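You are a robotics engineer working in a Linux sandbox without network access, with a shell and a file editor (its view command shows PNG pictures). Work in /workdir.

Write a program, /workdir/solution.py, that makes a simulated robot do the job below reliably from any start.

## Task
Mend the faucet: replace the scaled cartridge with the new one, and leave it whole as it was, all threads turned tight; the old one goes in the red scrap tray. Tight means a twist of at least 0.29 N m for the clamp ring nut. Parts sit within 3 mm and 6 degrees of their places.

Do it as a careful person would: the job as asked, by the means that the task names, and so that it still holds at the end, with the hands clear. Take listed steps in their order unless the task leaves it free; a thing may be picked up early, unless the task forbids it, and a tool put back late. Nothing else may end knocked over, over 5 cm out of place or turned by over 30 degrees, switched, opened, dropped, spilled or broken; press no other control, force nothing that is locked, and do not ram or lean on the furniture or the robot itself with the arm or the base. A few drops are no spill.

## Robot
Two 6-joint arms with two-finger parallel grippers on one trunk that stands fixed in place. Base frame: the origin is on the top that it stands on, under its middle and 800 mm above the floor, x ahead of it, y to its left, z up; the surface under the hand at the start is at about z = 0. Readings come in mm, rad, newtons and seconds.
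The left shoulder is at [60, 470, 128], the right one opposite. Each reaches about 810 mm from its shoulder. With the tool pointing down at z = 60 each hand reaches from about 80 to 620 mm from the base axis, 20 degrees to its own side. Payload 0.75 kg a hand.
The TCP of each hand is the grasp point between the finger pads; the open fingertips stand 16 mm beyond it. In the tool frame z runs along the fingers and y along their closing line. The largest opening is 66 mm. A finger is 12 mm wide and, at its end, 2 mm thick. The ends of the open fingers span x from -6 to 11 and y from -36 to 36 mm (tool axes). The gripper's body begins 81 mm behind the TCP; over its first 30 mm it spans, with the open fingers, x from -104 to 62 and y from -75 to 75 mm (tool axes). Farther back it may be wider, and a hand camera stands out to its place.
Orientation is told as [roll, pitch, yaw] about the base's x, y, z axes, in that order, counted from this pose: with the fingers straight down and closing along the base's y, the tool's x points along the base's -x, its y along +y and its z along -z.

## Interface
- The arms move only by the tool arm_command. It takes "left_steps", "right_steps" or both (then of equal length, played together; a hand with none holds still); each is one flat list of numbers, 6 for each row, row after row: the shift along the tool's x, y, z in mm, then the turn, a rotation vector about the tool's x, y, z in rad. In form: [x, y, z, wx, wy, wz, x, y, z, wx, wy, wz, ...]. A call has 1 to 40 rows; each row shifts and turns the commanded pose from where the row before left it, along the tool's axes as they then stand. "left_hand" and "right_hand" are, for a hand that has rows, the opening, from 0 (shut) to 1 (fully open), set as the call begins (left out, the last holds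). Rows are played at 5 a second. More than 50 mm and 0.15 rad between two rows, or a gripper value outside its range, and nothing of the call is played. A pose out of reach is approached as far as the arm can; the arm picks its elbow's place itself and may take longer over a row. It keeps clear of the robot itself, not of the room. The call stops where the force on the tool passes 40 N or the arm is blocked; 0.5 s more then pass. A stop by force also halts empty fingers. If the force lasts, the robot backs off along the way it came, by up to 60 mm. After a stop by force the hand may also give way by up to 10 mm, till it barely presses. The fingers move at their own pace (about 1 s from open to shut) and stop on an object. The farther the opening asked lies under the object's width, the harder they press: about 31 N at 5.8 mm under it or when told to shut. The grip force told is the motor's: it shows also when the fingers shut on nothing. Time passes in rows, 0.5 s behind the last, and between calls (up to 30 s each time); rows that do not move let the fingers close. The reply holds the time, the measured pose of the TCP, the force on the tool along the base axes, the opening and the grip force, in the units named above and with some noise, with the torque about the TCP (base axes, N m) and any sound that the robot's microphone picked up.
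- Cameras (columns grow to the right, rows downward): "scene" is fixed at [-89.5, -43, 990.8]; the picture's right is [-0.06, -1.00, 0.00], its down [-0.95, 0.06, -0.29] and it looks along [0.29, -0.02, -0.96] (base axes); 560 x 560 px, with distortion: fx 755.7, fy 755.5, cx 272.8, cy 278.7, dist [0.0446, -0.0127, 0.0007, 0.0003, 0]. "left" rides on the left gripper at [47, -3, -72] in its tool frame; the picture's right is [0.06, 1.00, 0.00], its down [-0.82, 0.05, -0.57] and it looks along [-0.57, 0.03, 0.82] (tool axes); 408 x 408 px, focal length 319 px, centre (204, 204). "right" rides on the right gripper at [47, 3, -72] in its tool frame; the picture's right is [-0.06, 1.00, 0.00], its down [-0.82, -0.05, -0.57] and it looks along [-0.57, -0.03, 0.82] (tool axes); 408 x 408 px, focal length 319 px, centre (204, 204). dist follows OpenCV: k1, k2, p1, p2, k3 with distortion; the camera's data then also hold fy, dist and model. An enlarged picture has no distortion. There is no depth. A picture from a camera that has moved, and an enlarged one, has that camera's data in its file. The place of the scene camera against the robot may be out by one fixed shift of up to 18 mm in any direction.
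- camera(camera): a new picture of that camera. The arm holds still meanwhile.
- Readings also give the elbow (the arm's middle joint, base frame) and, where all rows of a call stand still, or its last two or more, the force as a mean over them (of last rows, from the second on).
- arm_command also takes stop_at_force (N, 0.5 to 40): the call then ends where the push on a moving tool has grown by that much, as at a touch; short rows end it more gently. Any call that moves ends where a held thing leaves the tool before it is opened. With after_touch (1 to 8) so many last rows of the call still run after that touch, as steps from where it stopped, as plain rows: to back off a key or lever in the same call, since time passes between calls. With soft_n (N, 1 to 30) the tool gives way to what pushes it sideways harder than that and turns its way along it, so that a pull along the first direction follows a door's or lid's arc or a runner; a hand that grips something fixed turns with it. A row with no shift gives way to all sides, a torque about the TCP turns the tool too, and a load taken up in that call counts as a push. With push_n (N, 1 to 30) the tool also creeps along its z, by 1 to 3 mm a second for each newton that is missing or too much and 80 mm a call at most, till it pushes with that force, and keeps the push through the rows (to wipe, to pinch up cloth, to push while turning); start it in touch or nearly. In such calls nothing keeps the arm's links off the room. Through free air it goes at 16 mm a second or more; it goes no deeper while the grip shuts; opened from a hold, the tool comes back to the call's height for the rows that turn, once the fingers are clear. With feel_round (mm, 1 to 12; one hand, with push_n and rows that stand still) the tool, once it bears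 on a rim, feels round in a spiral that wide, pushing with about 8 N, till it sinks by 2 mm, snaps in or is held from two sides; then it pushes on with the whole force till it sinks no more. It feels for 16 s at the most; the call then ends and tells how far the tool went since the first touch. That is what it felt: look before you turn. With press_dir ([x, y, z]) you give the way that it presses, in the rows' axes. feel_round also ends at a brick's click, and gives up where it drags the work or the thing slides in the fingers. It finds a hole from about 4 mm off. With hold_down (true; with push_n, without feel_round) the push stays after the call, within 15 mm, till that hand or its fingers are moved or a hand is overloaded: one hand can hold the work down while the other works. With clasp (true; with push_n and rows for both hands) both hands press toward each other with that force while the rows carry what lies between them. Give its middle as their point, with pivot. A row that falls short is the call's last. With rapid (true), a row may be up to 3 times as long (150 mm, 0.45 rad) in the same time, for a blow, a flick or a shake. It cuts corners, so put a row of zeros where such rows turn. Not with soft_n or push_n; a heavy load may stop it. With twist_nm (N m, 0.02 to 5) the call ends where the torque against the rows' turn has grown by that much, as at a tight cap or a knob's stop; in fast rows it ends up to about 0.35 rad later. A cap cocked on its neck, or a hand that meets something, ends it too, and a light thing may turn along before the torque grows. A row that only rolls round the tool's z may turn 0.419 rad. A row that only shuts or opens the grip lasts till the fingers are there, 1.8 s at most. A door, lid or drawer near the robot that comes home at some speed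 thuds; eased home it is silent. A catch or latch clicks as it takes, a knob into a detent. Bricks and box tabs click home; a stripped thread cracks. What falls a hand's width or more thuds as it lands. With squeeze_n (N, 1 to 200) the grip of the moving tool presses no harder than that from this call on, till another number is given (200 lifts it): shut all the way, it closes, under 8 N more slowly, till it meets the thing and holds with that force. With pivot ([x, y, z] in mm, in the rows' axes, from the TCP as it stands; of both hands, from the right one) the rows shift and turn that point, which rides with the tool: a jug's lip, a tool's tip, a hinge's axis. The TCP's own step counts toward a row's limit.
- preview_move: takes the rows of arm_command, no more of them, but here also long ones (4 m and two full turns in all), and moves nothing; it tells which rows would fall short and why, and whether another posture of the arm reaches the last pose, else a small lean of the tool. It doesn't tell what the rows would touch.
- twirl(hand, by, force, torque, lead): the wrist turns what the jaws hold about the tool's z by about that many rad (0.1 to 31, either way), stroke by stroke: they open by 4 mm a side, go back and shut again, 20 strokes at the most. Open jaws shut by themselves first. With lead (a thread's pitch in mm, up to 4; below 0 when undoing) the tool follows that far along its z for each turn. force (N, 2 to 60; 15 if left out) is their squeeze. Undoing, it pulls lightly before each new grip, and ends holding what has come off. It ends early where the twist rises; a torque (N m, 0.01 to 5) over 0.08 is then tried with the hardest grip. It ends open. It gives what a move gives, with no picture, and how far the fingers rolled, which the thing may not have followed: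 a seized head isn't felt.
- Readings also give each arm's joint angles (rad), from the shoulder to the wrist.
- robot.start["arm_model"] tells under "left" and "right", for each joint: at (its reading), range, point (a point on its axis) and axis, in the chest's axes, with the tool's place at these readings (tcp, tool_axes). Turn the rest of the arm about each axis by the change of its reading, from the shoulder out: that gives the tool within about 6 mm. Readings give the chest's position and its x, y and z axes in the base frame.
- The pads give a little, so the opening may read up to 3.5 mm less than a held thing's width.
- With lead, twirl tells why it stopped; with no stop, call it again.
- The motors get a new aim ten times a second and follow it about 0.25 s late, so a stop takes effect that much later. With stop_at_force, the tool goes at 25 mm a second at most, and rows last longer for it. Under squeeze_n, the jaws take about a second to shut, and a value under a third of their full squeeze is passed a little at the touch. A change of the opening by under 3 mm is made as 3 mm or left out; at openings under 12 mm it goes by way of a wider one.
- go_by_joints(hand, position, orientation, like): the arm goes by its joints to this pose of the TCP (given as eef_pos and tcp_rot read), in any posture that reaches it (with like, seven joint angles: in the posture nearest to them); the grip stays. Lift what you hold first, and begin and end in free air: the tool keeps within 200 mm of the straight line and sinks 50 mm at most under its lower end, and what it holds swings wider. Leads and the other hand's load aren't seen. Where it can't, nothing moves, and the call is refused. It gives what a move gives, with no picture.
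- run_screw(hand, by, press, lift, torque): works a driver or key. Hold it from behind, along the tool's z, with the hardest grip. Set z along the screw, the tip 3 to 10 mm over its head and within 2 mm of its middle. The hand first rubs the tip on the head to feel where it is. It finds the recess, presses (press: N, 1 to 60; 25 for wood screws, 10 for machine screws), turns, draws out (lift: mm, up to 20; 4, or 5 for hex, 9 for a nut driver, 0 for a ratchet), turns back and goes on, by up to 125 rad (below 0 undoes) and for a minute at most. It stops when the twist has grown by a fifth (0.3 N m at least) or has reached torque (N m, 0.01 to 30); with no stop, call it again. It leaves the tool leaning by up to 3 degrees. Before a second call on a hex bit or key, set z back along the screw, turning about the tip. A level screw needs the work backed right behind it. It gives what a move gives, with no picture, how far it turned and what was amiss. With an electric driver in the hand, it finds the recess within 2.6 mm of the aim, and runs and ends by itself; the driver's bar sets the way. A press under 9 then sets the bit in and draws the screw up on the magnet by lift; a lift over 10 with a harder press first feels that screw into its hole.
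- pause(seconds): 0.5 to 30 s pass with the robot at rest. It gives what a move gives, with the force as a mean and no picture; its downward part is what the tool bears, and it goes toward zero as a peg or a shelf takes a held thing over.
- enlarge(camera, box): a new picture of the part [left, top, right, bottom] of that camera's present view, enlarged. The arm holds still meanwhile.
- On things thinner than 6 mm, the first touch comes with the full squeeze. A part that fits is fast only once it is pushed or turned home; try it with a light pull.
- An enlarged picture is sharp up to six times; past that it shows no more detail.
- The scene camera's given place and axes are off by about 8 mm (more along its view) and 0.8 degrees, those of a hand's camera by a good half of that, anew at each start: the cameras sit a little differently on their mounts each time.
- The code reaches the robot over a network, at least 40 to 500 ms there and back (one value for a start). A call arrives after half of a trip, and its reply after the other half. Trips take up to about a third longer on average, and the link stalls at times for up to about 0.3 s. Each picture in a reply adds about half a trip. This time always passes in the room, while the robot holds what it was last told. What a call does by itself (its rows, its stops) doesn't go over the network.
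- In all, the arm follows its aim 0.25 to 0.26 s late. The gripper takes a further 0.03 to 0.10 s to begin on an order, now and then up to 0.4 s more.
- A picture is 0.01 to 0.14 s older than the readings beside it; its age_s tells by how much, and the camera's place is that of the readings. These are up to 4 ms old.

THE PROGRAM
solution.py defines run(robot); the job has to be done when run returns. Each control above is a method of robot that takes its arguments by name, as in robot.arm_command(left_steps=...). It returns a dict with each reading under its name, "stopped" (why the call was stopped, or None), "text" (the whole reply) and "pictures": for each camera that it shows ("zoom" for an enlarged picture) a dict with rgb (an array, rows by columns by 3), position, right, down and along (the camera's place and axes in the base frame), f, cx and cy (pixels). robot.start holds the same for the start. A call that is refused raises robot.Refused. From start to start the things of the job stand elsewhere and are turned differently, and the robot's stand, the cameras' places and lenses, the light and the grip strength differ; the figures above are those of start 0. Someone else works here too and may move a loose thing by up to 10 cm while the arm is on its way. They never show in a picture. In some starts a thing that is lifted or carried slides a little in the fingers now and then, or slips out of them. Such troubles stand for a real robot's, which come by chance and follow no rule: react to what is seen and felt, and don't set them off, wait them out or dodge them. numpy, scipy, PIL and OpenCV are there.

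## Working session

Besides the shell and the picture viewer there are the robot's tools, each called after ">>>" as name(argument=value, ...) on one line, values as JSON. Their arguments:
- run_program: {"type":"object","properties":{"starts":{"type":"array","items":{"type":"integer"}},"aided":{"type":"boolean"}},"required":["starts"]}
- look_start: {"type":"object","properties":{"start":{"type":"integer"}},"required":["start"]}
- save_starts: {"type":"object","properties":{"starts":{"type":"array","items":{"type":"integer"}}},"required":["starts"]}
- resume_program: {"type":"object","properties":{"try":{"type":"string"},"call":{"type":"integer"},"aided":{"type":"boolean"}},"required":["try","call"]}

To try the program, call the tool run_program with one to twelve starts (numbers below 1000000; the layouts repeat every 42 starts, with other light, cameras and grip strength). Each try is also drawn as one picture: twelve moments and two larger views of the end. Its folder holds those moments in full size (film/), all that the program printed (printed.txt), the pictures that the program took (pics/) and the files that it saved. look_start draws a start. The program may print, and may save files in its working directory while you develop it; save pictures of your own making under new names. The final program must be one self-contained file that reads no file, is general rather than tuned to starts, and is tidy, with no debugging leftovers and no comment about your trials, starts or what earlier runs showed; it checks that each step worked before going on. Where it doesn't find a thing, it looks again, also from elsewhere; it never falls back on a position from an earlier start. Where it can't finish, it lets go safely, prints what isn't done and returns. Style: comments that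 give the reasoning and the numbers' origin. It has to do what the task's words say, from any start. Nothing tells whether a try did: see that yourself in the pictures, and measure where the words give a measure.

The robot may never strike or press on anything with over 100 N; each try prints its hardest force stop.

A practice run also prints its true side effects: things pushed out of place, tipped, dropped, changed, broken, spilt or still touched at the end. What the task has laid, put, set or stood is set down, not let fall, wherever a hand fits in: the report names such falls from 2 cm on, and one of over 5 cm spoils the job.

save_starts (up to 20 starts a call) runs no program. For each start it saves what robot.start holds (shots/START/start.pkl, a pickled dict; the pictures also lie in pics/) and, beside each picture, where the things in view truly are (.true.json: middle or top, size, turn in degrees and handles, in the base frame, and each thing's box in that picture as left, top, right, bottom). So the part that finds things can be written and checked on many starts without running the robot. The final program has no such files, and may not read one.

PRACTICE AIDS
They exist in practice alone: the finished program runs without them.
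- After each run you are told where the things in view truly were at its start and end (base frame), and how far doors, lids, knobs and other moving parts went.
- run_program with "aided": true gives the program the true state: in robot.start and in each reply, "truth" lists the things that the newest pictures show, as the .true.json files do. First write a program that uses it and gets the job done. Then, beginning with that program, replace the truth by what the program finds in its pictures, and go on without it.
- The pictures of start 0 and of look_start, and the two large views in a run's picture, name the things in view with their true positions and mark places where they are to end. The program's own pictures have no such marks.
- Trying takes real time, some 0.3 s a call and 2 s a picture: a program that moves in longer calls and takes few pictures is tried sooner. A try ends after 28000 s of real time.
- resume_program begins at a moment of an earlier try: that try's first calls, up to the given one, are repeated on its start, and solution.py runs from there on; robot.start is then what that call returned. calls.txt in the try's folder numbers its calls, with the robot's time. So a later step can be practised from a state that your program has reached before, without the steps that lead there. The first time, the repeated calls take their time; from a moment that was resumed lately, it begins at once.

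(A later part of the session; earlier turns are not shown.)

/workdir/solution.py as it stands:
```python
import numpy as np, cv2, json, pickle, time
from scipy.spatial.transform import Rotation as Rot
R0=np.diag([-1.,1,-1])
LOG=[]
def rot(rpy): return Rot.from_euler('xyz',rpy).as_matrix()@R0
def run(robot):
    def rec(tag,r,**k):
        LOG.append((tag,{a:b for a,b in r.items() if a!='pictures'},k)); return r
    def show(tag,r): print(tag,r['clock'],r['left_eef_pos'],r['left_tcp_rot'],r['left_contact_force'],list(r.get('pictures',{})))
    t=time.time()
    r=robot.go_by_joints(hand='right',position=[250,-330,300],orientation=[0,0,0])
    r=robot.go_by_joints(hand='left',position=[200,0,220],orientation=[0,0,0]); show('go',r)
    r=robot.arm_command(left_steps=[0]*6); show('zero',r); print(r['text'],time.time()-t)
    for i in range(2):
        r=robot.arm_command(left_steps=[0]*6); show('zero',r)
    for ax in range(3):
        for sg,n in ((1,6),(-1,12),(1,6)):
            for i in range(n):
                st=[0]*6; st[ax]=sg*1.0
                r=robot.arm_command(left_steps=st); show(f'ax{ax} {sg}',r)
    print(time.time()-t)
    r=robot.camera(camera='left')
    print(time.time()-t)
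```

View /workdir/dev/a.png

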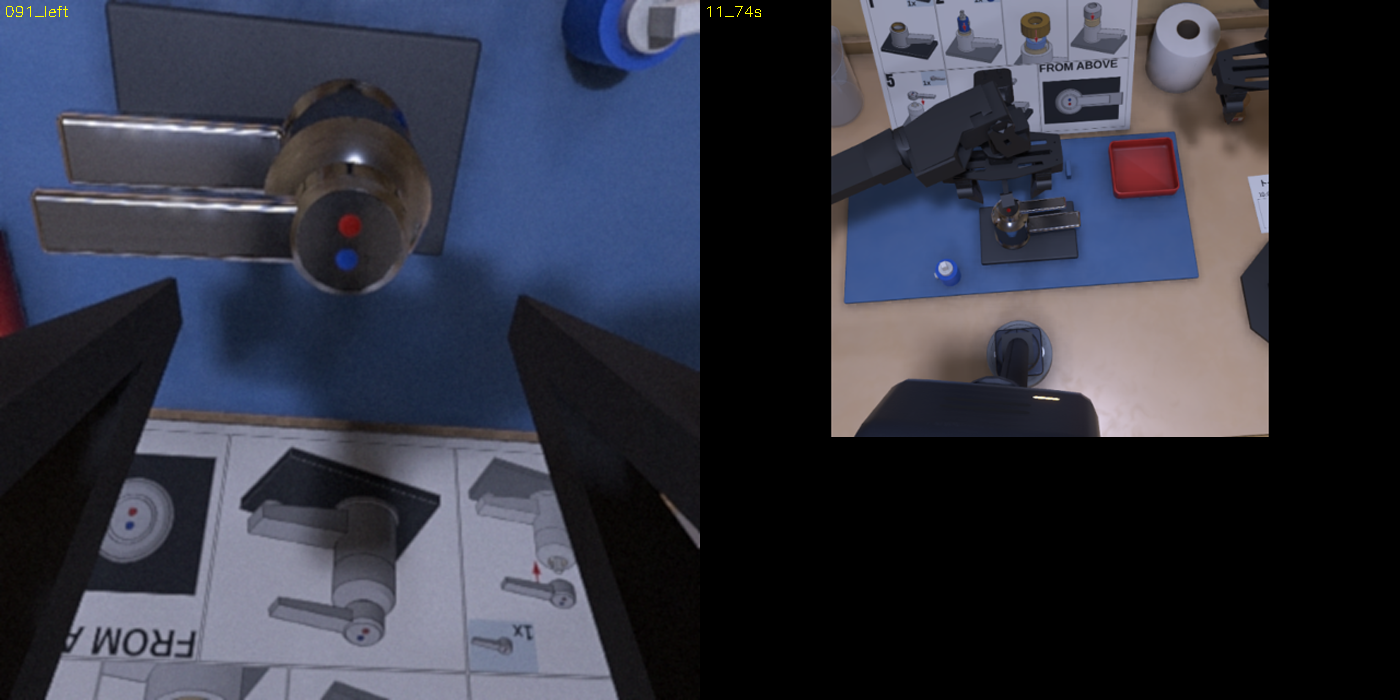

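```bash
cd /workdir; cat > dev/base.py <<'E'
import numpy as np, cv2, json, pickle, time
from scipy.spatial.transform import Rotation as Rot
R0=np.diag([-1.,1,-1])
def rot(rpy): return Rot.from_euler('xyz',rpy).as_matrix()@R0
def rpy(R): return Rot.from_matrix(R@R0).as_euler('xyz')
def expm(w): return cv2.Rodrigues(np.asarray(w,float))[0]
def logm(R): return Rot.from_matrix(R).as_rotvec()
def pose(R,p):
    T=np.eye(4); T[:3,:3]=R; T[:3,3]=p; return T
inv=np.linalg.inv
J6=[0,1,3,4,5,6]
class Kin:
    def __init__(s,start,side):
        m=start['arm_model'][side]; c=np.array([0,0,128.])
        s.q0=np.array(m['at'])[J6]; s.pt=np.array(m['point'])[J6]+c
        a=np.array(m['axis'])[J6]; s.ax=a/np.linalg.norm(a,axis=1)[:,None]
        s.T0=pose(Rot.from_matrix(np.array(m['tool_axes']).T).as_matrix(),np.array(m['tcp'])+c)
        s.range=np.array(m['range'])[J6]
    def fk(s,q,jac=False):
        T=np.eye(4); A=[];P=[]
        for i in range(6):
            A.append(T[:3,:3]@s.ax[i]); P.append(T[:3,:3]@s.pt[i]+T[:3,3])
            R=expm(s.ax[i]*(q[i]-s.q0[i])); T=T@pose(R,s.pt[i]-R@s.pt[i])
        T=T@s.T0
        if not jac: return T
        A=np.array(A);P=np.array(P)
        return T,np.vstack([np.cross(A,T[:3,3]-P).T,A.T])
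    def ik(s,T,q):
        q=np.array(q,float)
        for _ in range(50):
            C,J=s.fk(q,True)
            e=np.r_[T[:3,3]-C[:3,3],logm(T[:3,:3]@C[:3,:3].T)]
            d=np.linalg.solve(J,e); m=np.abs(d).max()
            q+=d*min(1,0.3/(m+1e-12))
            if m<1e-7: break
        return q
E
cat dev/base.py > solution.py; cat >> solution.py <<'E'
LOG=[]
class A:
    def __init__(s,robot,side):
        s.robot=robot;s.side=side;s.k=Kin(robot.start,side);s.r=robot.start
    def go(s,p,o):
        s.r=s.robot.go_by_joints(hand=s.side,position=list(map(float,p)),orientation=list(map(float,o)))
        s.T=pose(rot(o),p); s.q=s.k.ik(s.T,np.array(s.r[s.side+'_joint angles'])[J6]); s.log('go')
    def log(s,tag,**k): LOG.append(dict(tag=tag,side=s.side,r={a:b for a,b in s.r.items() if a not in('pictures','truth')},qc=s.q.copy(),Tc=s.T.copy(),**k))
    def play(s,qs,tag='mv',**k):
        rows=[]
        for q in qs:
            T=s.k.fk(q); D=inv(s.T)@T; rows+=list(D[:3,3])+list(logm(D[:3,:3])); s.T=T; s.q=np.array(q)
        s.r=s.robot.arm_command(**{s.side+'_steps':[float(x) for x in rows]},**k); s.log(tag)
    def pic(s,tag):
        r=s.robot.camera(camera=s.side); s.log(tag,pic=r['pictures'][s.side],truth=r.get('truth'))
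def run(robot):
    L=A(robot,'left');R=A(robot,'right')
    L.go([250,330,300],[0,0,0]); R.go([250,-330,300],[0,0,0])
    for a,sg in((L,1),(R,-1)):
        for p,o in [([200,0,300],[0,0,0]),([240,-30,260],[0,.3,0]),([200,0,220],[0,0,0]),([200,0,180],[0,0,0]),([200,0,220],[0,0,-.8*sg]),([200,0,220],[0,0,-1.57*sg]),([200,0,220],[0,0,.8*sg]),
                    ([200,100*sg,220],[-.4*sg,0,-1.57*sg]),([200,150*sg,200],[-.3*sg,0,-1.57*sg]),([280,0,220],[0,.4,0]),([300,-60*sg,200],[0,.5,0]),([200,-60*sg,260],[0,0.2,0]),([200,60*sg,260],[0,0.2,0]),([200,0,220],[0,0,0])]:
            try: a.go(p,o)
            except robot.Refused as e: print(p,o,e); continue
            a.pic('view')
        q0=a.q.copy(); st=np.array([.003,.003,.004,.005,.005,.005])
        for k in [1,2,3,4,5,6,5,4,3,2,1,0,-1,-2,-3,-4,-5,-6,-5,-4,-3,-2,-1,0,1,2,3]:
            a.play([q0+k*st],'hys'); a.pic('hyspic')
        for w in (0.7,0.4,0.0):
            a.play([q0]*4,'grip',**{a.side+'_hand':w}); a.pic('grippic')
        a.play([q0]*4,'grip',**{a.side+'_hand':1})
        a.go([250,330*sg,300],[0,0,0])
    pickle.dump(dict(start=robot.start,log=LOG),open('log.pkl','wb'))
E
```

```text
(no output)
```

>>> run_program(starts=[4,46,11], aided=true)

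```text
start 4: the program ran to its end; ended at 138 s after 173 calls; force stops 0; side effects: none; picture: runs/007_start4/film.png
truly, at the start (base frame, mm): new cartridge middle [137.0, 108.0, 46.0], turned 108.0 degrees; dome cover middle [200.0, 0.0, 102.0], turned -90.0 degrees; faucet handle middle [200.0, -34.0, 136.0], turned -90.0 degrees; scrap top [300.0, -230.0, 13.0], turned -90.0 degrees; faucet body middle [200.0, -28.0, 52.0], turned -90.0 degrees; blue work board middle [240.0, -10.0, 13.0], turned -90.0 degrees; faucet leaflet middle [483.0, -10.0, 133.0], turned -90.0 degrees; red scrap tray middle [300.0, -230.0, 23.0], turned -90.0 degrees; new toilet roll middle [510.0, -320.0, 57.0], turned 0.0 degrees; check stamp middle [400.0, -410.0, 35.0], turned -90.0 degrees; measuring jug middle [470.0, 320.0, 73.0], turned 140.0 degrees; cleaning check card middle [230.0, -490.0, 0.0], turned -88.0 degrees
truly, at the end (base frame, mm): new cartridge middle [137.0, 108.0, 46.0], turned 108.0 degrees; dome cover middle [200.0, 0.0, 102.0], turned -90.0 degrees; faucet handle middle [200.0, -34.0, 136.0], turned -90.0 degrees; scrap top [300.0, -230.0, 13.0], turned -90.0 degrees; red scrap tray middle [300.0, -230.0, 23.0], turned -90.0 degrees; check stamp middle [400.0, -410.0, 35.0], turned -90.0 degrees; measuring jug middle [470.0, 320.0, 73.0], turned 140.0 degrees; cleaning check card middle [230.0, -490.0, 0.0], turned -88.0 degrees; new toilet roll middle [510.0, -320.0, 57.0], turned 0.0 degrees; night light middle [575.0, -510.0, 163.0], turned -90.0 degrees; faucet body middle [200.0, -28.0, 52.0], turned -90.0 degrees; blue work board middle [240.0, -10.0, 13.0], turned -90.0 degrees; faucet leaflet middle [483.0,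 -10.0, 133.0], turned -90.0 degrees
[200, 0, 300] [0, 0, 0] it found no way there; nothing moved
[240, -30, 260] [0, 0.3, 0] it found no way there; nothing moved
[280, 0, 220] [0, 0.4, 0] it found no way there; nothing moved
[300, -60, 200] [0, 0.5, 0] it found no way there; nothing moved
[200, -60, 260] [0, 0.2, 0] it found no way there; nothing moved
[200, 0, 300] [0, 0, 0] it found no way there; nothing moved
[280, 0, 220] [0, 0.4, 0] it found no way there; nothing moved
[300, 60, 200] [0, 0.5, 0] it found no way there; nothing moved
[200, 60, 260] [0, 0.2, 0] it found no way there; nothing moved

start 46: the program ran to its end; ended at 145 s after 173 calls; force stops 0; side effects: none; picture: runs/007_start46/film.png
truly, at the start (base frame, mm): new cartridge middle [137.0, 108.0, 46.0], turned 108.0 degrees; dome cover middle [200.0, 0.0, 102.0], turned -90.0 degrees; faucet handle middle [200.0, -34.0, 136.0], turned -90.0 degrees; scrap top [300.0, -230.0, 13.0], turned -90.0 degrees; red scrap tray middle [300.0, -230.0, 23.0], turned -90.0 degrees; faucet body middle [200.0, -28.0, 52.0], turned -90.0 degrees; blue work board middle [240.0, -10.0, 13.0], turned -90.0 degrees; faucet leaflet middle [483.0, -10.0, 133.0], turned -90.0 degrees; new toilet roll middle [510.0, -320.0, 57.0], turned 0.0 degrees; check stamp middle [400.0, -410.0, 35.0], turned -90.0 degrees; measuring jug middle [470.0, 320.0, 73.0], turned 140.0 degrees; cleaning check card middle [230.0, -490.0, 0.0], turned -88.0 degrees; night light middle [575.0, -510.0, 163.0], turned -90.0 degrees
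truly, at the end (base frame, mm): new cartridge middle [137.0, 108.0, 46.0], turned 108.0 degrees; dome cover middle [200.0, 0.0, 102.0], turned -90.0 degrees; faucet handle middle [200.0, -34.0, 136.0], turned -90.0 degrees; scrap top [300.0, -230.0, 13.0], turned -90.0 degrees; red scrap tray middle [300.0, -230.0, 23.0], turned -90.0 degrees; check stamp middle [400.0, -410.0, 35.0], turned -90.0 degrees; cleaning check card middle [230.0, -490.0, 0.0], turned -88.0 degrees; new toilet roll middle [510.0, -320.0, 57.0], turned 0.0 degrees; night light middle [575.0, -510.0, 163.0], turned -90.0 degrees; faucet body middle [200.0, -28.0, 52.0], turned -90.0 degrees; ink pad middle [414.0, -575.0, 7.0], turned 0.0 degrees; blue work board middle [240.0, -10.0, 13.0], turned -90.0 degrees; faucet leaflet middle [483.0, -10.0, 133.0], turned -90.0 degrees
[200, 0, 300] [0, 0, 0] it found no way there; nothing moved
[240, -30, 260] [0, 0.3, 0] it found no way there; nothing moved
[280, 0, 220] [0, 0.4, 0] it found no way there; nothing moved
[300, -60, 200] [0, 0.5, 0] it found no way there; nothing moved
[200, -60, 260] [0, 0.2, 0] it found no way there; nothing moved
[200, 0, 300] [0, 0, 0] it found no way there; nothing moved
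[280, 0, 220] [0, 0.4, 0] it found no way there; nothing moved
[300, 60, 200] [0, 0.5, 0] it found no way there; nothing moved
[200, 60, 260] [0, 0.2, 0] it found no way there; nothing moved

start 11: the program ran to its end; ended at 155 s after 173 calls; force stops 0; side effects: none; picture: runs/007_start11/film.png
truly, at the start (base frame, mm): new cartridge middle [340.0, 166.0, 46.0], turned 139.0 degrees; dome cover middle [250.0, 100.0, 102.0], turned -90.0 degrees; faucet handle middle [250.0, 66.0, 136.0], turned -90.0 degrees; scrap top [350.0, -130.0, 13.0], turned -90.0 degrees; faucet body middle [250.0, 72.0, 52.0], turned -90.0 degrees; red scrap tray middle [350.0, -130.0, 23.0], turned -90.0 degrees; blue work board middle [290.0, 90.0, 13.0], turned -90.0 degrees; faucet leaflet middle [533.0, 90.0, 133.0], turned -90.0 degrees; measuring jug middle [520.0, 420.0, 73.0], turned 140.0 degrees; new toilet roll middle [560.0, -220.0, 57.0], turned 0.0 degrees; check stamp middle [450.0, -310.0, 35.0], turned -90.0 degrees; glass cleaner spray trigger middle [513.0, 565.0, 225.0], turned to -0.0 degrees (shut 0.0, open 20.0); cleaning check card middle [280.0, -390.0, 0.0], turned -88.0 degrees
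truly, at the end (base frame, mm): new cartridge middle [340.0, 166.0, 46.0], turned 139.0 degrees; dome cover middle [250.0, 100.0, 102.0], turned -90.0 degrees; faucet handle middle [250.0, 66.0, 136.0], turned -90.0 degrees; scrap top [350.0, -130.0, 13.0], turned -90.0 degrees; cleaning check card middle [280.0, -390.0, 0.0], turned -88.0 degrees; check stamp middle [450.0, -310.0, 35.0], turned -90.0 degrees; red scrap tray middle [350.0, -130.0, 23.0], turned -90.0 degrees; glass cleaner spray trigger middle [513.0, 565.0, 225.0], turned to -0.0 degrees (shut 0.0, open 20.0); faucet body middle [250.0, 72.0, 52.0], turned -90.0 degrees; measuring jug middle [520.0, 420.0, 73.0], turned 140.0 degrees; blue work board middle [290.0, 90.0, 13.0], turned -90.0 degrees; ink pad middle [464.0, -475.0, 7.0], turned 0.0 degrees; mug middle [350.0, 620.0, 48.0], turned 0.0 degrees; new toilet roll middle [560.0, -220.0, 57.0], turned 0.0 degrees; night light middle [625.0, -410.0, 163.0], turned -90.0 degrees; faucet leaflet middle [533.0, 90.0, 133.0], turned -90.0 degrees
truly, parts that move: glass cleaner spray trigger turns from 0 (shut) to 20 (open) degrees: -0 at the start, -0 to -0 on the way, -0 at the end; bathroom cleaner spray trigger turns from 0 (shut) to 20 (open) degrees: -0 at the start, -0 to -0 on the way, -0 at the end; ink pad lid turns from 0 (shut) to 180 (open) degrees: 180 at the start, 180 to 180 on the way, 180 at the end
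[200, 0, 300] [0, 0, 0] it found no way there; nothing moved
[240, -30, 260] [0, 0.3, 0] it found no way there; nothing moved
[280, 0, 220] [0, 0.4, 0] it found no way there; nothing moved
[300, -60, 200] [0, 0.5, 0] it found no way there; nothing moved
[200, -60, 260] [0, 0.2, 0] it found no way there; nothing moved
[200, 0, 300] [0, 0, 0] it found no way there; nothing moved
[280, 0, 220] [0, 0.4, 0] it found no way there; nothing moved
[300, 60, 200] [0, 0.5, 0] it found no way there; nothing moved
[200, 60, 260] [0, 0.2, 0] it found no way there; nothing moved
```

```bash
cd /workdir; ls runs; ls runs/*_start46
```

```text
002_start1
005_start0
006_start4
007_start11
007_start4
007_start46
calls.txt
film
film.png
log.pkl
pics
printed.txt
solution.py
```

```bash
cd /workdir; cat > dev/an1.py <<'E'
import sys; sys.path.insert(0,'dev')
from base import *
import matplotlib; matplotlib.use('Agg'); import matplotlib.pyplot as plt
np.set_printoptions(precision=3,suppress=True,linewidth=170)
fig,ax=plt.subplots(6,6,figsize=(18,13))
for n,s in enumerate([4,46,11]):
    D=pickle.load(open(f'runs/007_start{s}/log.pkl','rb'))
    for m,side in enumerate(['left','right']):
        k=Kin(D['start'],side); E=[];H=[]
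        for l in D['log']:
            if l['side']!=side or 'pic' in l: continue
            r=l['r'];q=np.array(r[side+'_joint angles'])[J6]
            T,J=k.fk(q,True); E.append(np.r_[T[:3,3]-r[side+'_eef_pos'],logm(T[:3,:3]@rot(r[side+'_tcp_rot']).T)*1000])
            tau=J.T@np.r_[np.array(r[side+'_contact_force'])/1000,r[side+'_moment']]
            if l['tag']=='hys': H.append(np.r_[l['qc'],q,tau])
            if l['tag']=='go' and s==4 and m==0: print(l['Tc'][:3,3],(l['qc']-q)*1000,tau)
        E=np.array(E);print(s,side,E.mean(0),E.std(0)); H=np.array(H)
        for j in range(6):
            ax[n*2+m,j].plot((H[:,j]-H[-4,j])*1000,(H[:,6+j]-H[-4,j])*1000,'.-'); ax[n*2+m,j].grid()
            if s==4 : print(j,np.polyfit(H[:,j]-H[:,6+j],H[:,12+j],1))
plt.tight_layout();plt.savefig('dev/a.png',dpi=80)
E
python3 dev/an1.py
```

```text
Traceback (most recent call last):
  File "/workdir/dev/an1.py", line 3, in <module>
    import matplotlib; matplotlib.use('Agg'); import matplotlib.pyplot as plt
    ^^^^^^^^^^^^^^^^^
ModuleNotFoundError: No module named 'matplotlib'
```

```bash
cd /workdir; cat > dev/plot.py <<'E'
import numpy as np,cv2
COL=[(200,0,0),(0,0,220),(0,140,0),(0,140,200),(160,0,160),(120,120,0)]
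def panel(series,w=300,h=220,title='',lines=True):
    im=np.full((h,w,3),255,np.uint8)
    X=np.concatenate([s[0] for s in series]);Y=np.concatenate([s[1] for s in series])
    x0,x1,y0,y1=X.min(),X.max()+1e-9,Y.min(),Y.max()+1e-9
    f=lambda x,y:(int(40+(x-x0)/(x1-x0)*(w-50)),int(h-18-(y-y0)/(y1-y0)*(h-36)))
    if x0<0<x1: cv2.line(im,f(0,y0),f(0,y1),(200,200,200))
    if y0<0<y1: cv2.line(im,f(x0,0),f(x1,0),(200,200,200))
    for s,c in zip(series,COL*5):
        P=[f(a,b) for a,b in zip(*s)]
        for i,p in enumerate(P):
            cv2.circle(im,p,2,c,-1)
            if i and lines: cv2.line(im,P[i-1],p,c,1,cv2.LINE_AA)
    t=lambda s,p:cv2.putText(im,s,p,0,0.38,(0,0,0),1,cv2.LINE_AA)
    t(f'{y1:.3g}',(1,22));t(f'{y0:.3g}',(1,h-18));t(f'{x0:.3g}',(35,h-3));t(f'{x1:.3g}',(w-35,h-3));t(title,(60,11))
    cv2.rectangle(im,(0,0),(w-1,h-1),(150,150,150)); return im
def grid(ims,cols,out='dev/a.png'):
    ims=list(ims)
    while len(ims)%cols: ims.append(np.zeros_like(ims[0]))
    cv2.imwrite(out,np.vstack([np.hstack(ims[i:i+cols]) for i in range(0,len(ims),cols)]))
E
sed -i 's/^import matplotlib.*/from plot import */; s/^fig,ax=.*/ims=[]/; s/ax\[n\*2+m,j\].plot(\(.*\),.\.-.); ax.*/ims.append(panel([(\1)],260,170,f"{s} {side} j{j}"))/; s/^plt.tight.*/grid(ims,6)/' dev/an1.py; python3 dev/an1.py
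```

```text
[250. 330. 300.] [ -6.073 -13.064  -3.951   2.451   0.286  -6.674] [ 0.363  0.074 -1.838  0.329 -1.04   0.089]
[200.   0. 220.] [  0.146  -4.921 -19.839   0.755   0.614   6.582] [-0.078  1.094  3.152 -0.075  2.494 -0.098]
[200.   0. 180.] [  0.146 -26.676  -0.599   0.754  -0.87    4.47 ] [-0.042 -0.793 -2.645 -0.051 -1.939 -0.132]
[200.   0. 220.] [  0.23   -4.886 -22.896   2.342   6.118  -8.413] [-0.381  1.232  3.123 -0.106  2.317  0.101]
[200.   0. 220.] [  0.297  -9.006 -13.698  -0.274   1.09   -8.463] [-0.348  0.849  1.95  -0.133  1.503  0.04 ]
[200.   0. 220.] [  0.098 -12.095  -8.549  -1.308  -4.128   7.521] [-0.183  1.043  3.021 -0.098  2.342 -0.069]
[200. 100. 220.] [ -5.275 -28.408  -0.807   6.853   3.371  -6.289] [-0.535  0.13  -2.562  0.187 -2.059  0.127]
[200. 150. 200.] [ -4.663 -22.906  -1.93    0.658  -0.8   -10.919] [-0.338  0.062 -2.237  0.276 -1.537  0.103]
[200.  60. 260.] [  5.604  -5.191 -21.339  -0.187   4.58   10.991] [ 0.325  0.663  2.935 -0.069  2.144 -0.083]
[200.   0. 220.] [  0.146  -3.921 -24.839  -4.245   2.614   6.582] [ 0.672  1.333  3.439  0.256  2.672 -0.149]
[250. 330. 300.] [ -7.073 -13.064   0.049   0.451   0.286  -7.674] [ 0.127  0.03  -1.809  0.156 -1.185  0.079]
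4 left [-0.001 -0.023  0.087 -0.369 -0.22  -0.099] [0.262 0.204 0.335 1.146 0.872 0.962]
0 [-37.726  -0.05 ]
1 [-87.191  -1.298]
2 [-146.041   -1.437]
3 [-34.369  -0.035]
4 [-80.706  -0.242]
5 [-13.866   0.02 ]
4 right [ 0.117 -0.015  0.034  0.357  0.062 -0.192] [0.335 0.202 0.372 1.183 0.864 0.823]
0 [-46.323   0.02 ]
1 [-104.651   -1.804]
2 [-84.828  -0.913]
3 [-45.961   0.044]
4 [-129.21    -0.172]
5 [-13.203   0.005]
46 left [ 0.078  0.032  0.026  0.079 -0.043  0.296] [0.212 0.167 0.368 1.107 0.734 1.108]
46 right [-0.042  0.005 -0.038 -0.159  0.026 -0.017] [0.27  0.21  0.331 1.359 0.919 0.923]
11 left [-0.033 -0.026 -0.076  0.046  0.145  0.065] [0.274 0.152 0.332 1.077 0.878 0.862]
11 right [-0.024 -0.018  0.037 -0.101 -0.015 -0.25 ] [0.305 0.22  0.366 1.09  0.881 1.005]
```

View /workdir/dev/a.png

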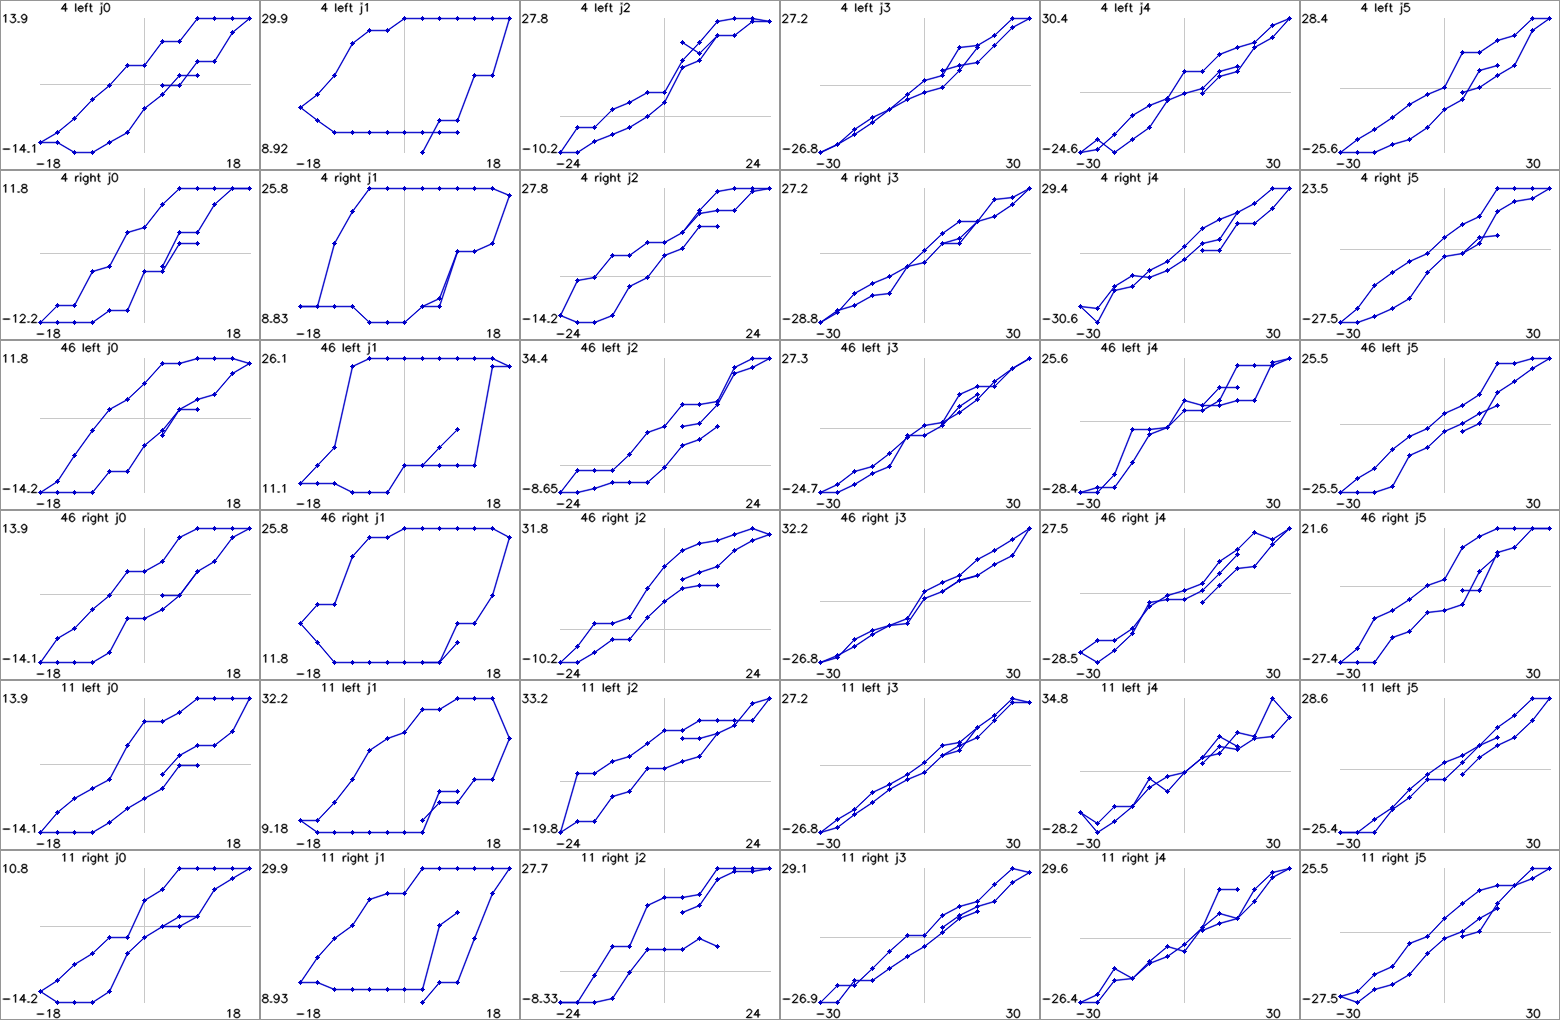

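```bash
cd /workdir; python3 - <<'E'
import sys; sys.path.insert(0,'dev')
from base import *
from plot import *
D=pickle.load(open('runs/007_start4/log.pkl','rb'))
ims=[]
for i,l in enumerate(D['log']):
    if l['side']=='left' and l['tag'] in('view','grippic'):
        im=l['pic']['rgb'][:,:,::-1].copy(); cv2.putText(im,str(i),(4,16),0,.5,(0,255,255)); ims.append(im)
grid(ims,4)
E
```

```text
(no output)
```

View /workdir/dev/a.png

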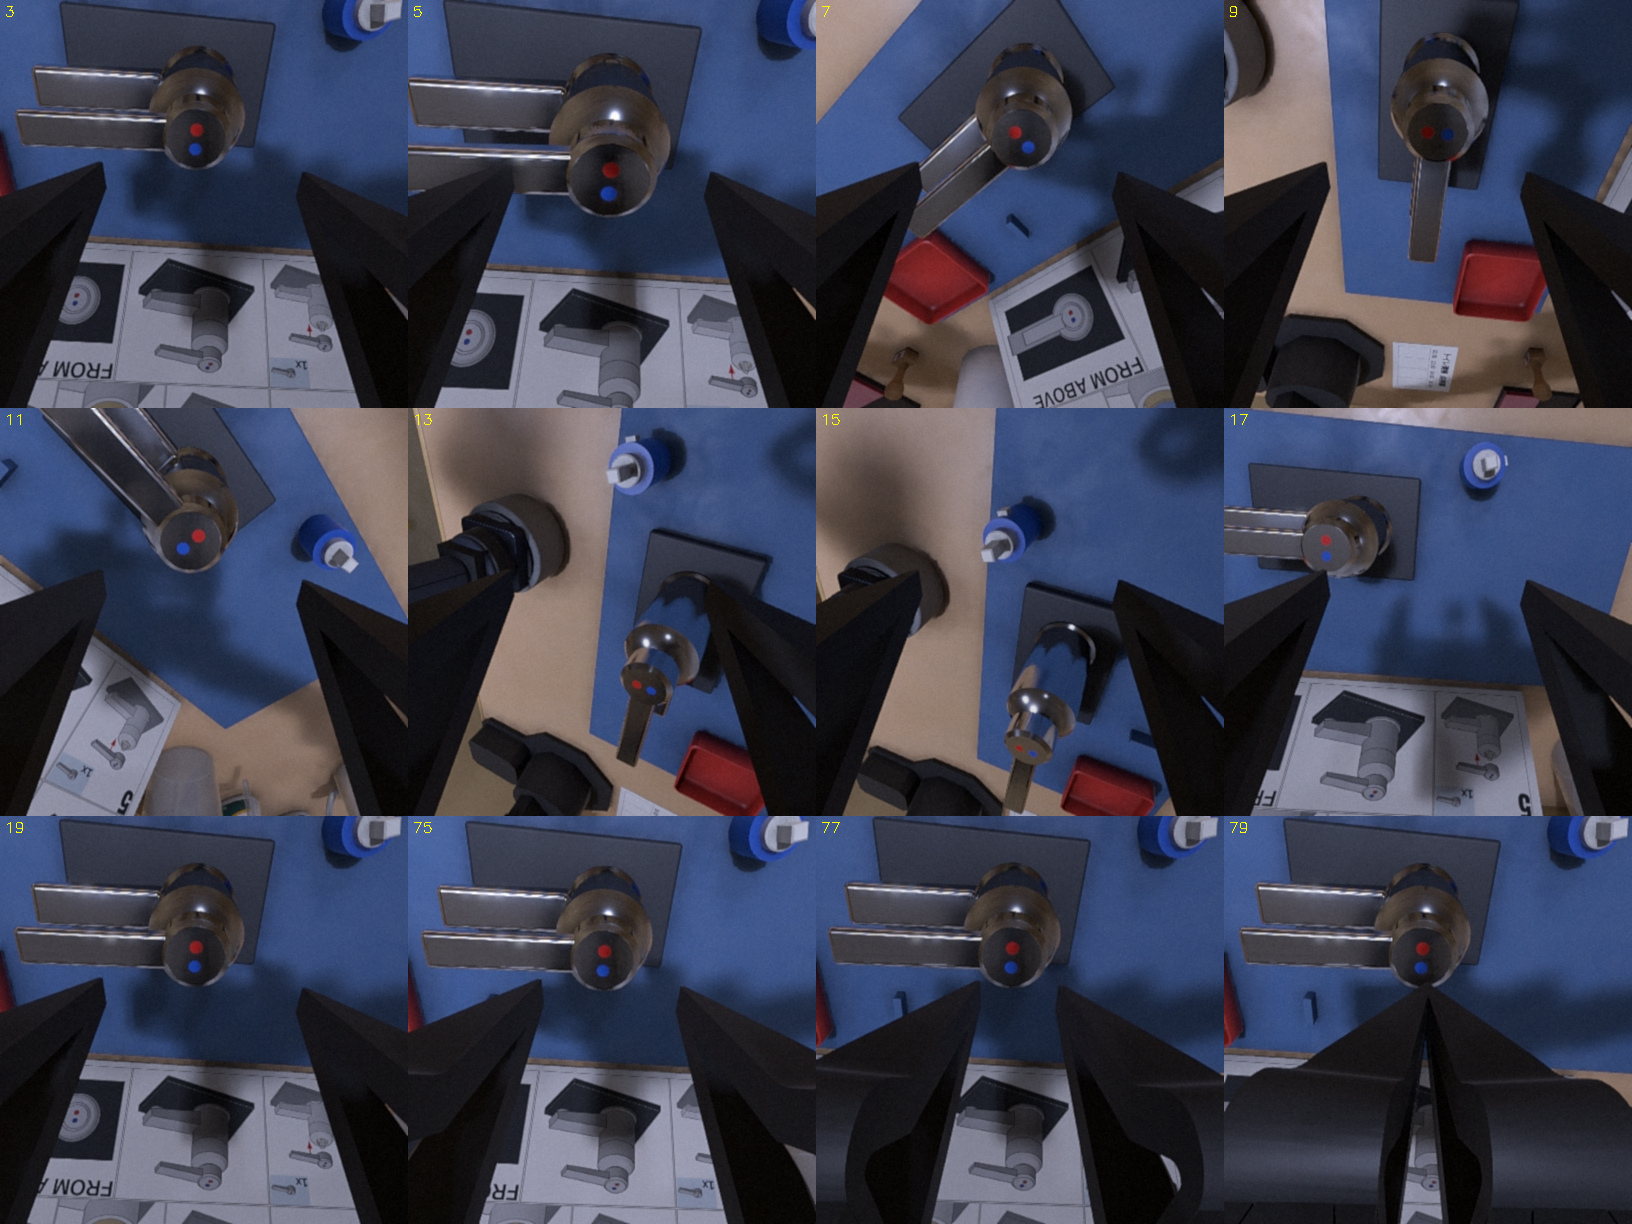

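```bash
cd /workdir; cat > dev/vis0.py <<'E'
from base import *
from scipy.ndimage import map_coordinates, gaussian_filter
def campose(p): 
    return pose(Rot.from_matrix(np.column_stack([p['right'],p['down'],p['along']])).as_matrix(),p['position'])
def proj(p,T,X):
    c=(np.asarray(X,float)-T[:3,3])@T[:3,:3]
    return np.stack([p['f']*c[...,0]/c[...,2]+p['cx'],p['f']*c[...,1]/c[...,2]+p['cy']],-1),c[...,2]
def blueness(rgb):
    a=rgb.astype(np.float32)+6
    return np.log(a[...,2]/a[...,0])
E
python3 - <<'E'
import sys; sys.path.insert(0,'dev')
from vis0 import *
from plot import *
ims=[]
for s,i in((4,3),(4,9),(46,3),(11,3)):
    D=pickle.load(open(f'runs/007_start{s}/log.pkl','rb'))
    p=D['log'][i]['pic']; b=blueness(p['rgb'])
    ims.append(p['rgb'][:,:,::-1]);ims.append(cv2.applyColorMap(np.clip((b+.5)*130,0,255).astype(np.uint8),cv2.COLORMAP_TURBO))
    print(D['log'][i]['truth'][:2])
grid(ims,4)
E
```

```text
[{'name': 'new cartridge', 'centre': [137.0, 108.0, 46.0], 'size': [38.0, 35.0, 74.0], 'yaw': 108.0, 'tilt': 0, 'foot_top_z': [9.0, 83.0]}, {'name': 'dome cover', 'centre': [200.0, 0.0, 102.0], 'size': [55.0, 55.0, 36.0], 'yaw': -90.0, 'tilt': 0, 'foot_top_z': [84.0, 120.0]}]
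[{'name': 'new cartridge', 'centre': [137.0, 108.0, 46.0], 'size': [38.0, 35.0, 74.0], 'yaw': 108.0, 'tilt': 0, 'foot_top_z': [9.0, 83.0]}, {'name': 'dome cover', 'centre': [200.0, 0.0, 102.0], 'size': [55.0, 55.0, 36.0], 'yaw': -90.0, 'tilt': 0, 'foot_top_z': [84.0, 120.0]}]
[{'name': 'new cartridge', 'centre': [137.0, 108.0, 46.0], 'size': [38.0, 35.0, 74.0], 'yaw': 108.0, 'tilt': 0, 'foot_top_z': [9.0, 83.0]}, {'name': 'dome cover', 'centre': [200.0, 0.0, 102.0], 'size': [55.0, 55.0, 36.0], 'yaw': -90.0, 'tilt': 0, 'foot_top_z': [84.0, 120.0]}]
[{'name': 'new cartridge', 'centre': [340.0, 166.0, 46.0], 'size': [38.0, 35.0, 74.0], 'yaw': 139.0, 'tilt': 0, 'foot_top_z': [9.0, 83.0]}, {'name': 'dome cover', 'centre': [250.0, 100.0, 102.0], 'size': [55.0, 55.0, 36.0], 'yaw': -90.0, 'tilt': 0, 'foot_top_z': [84.0, 120.0]}]
```

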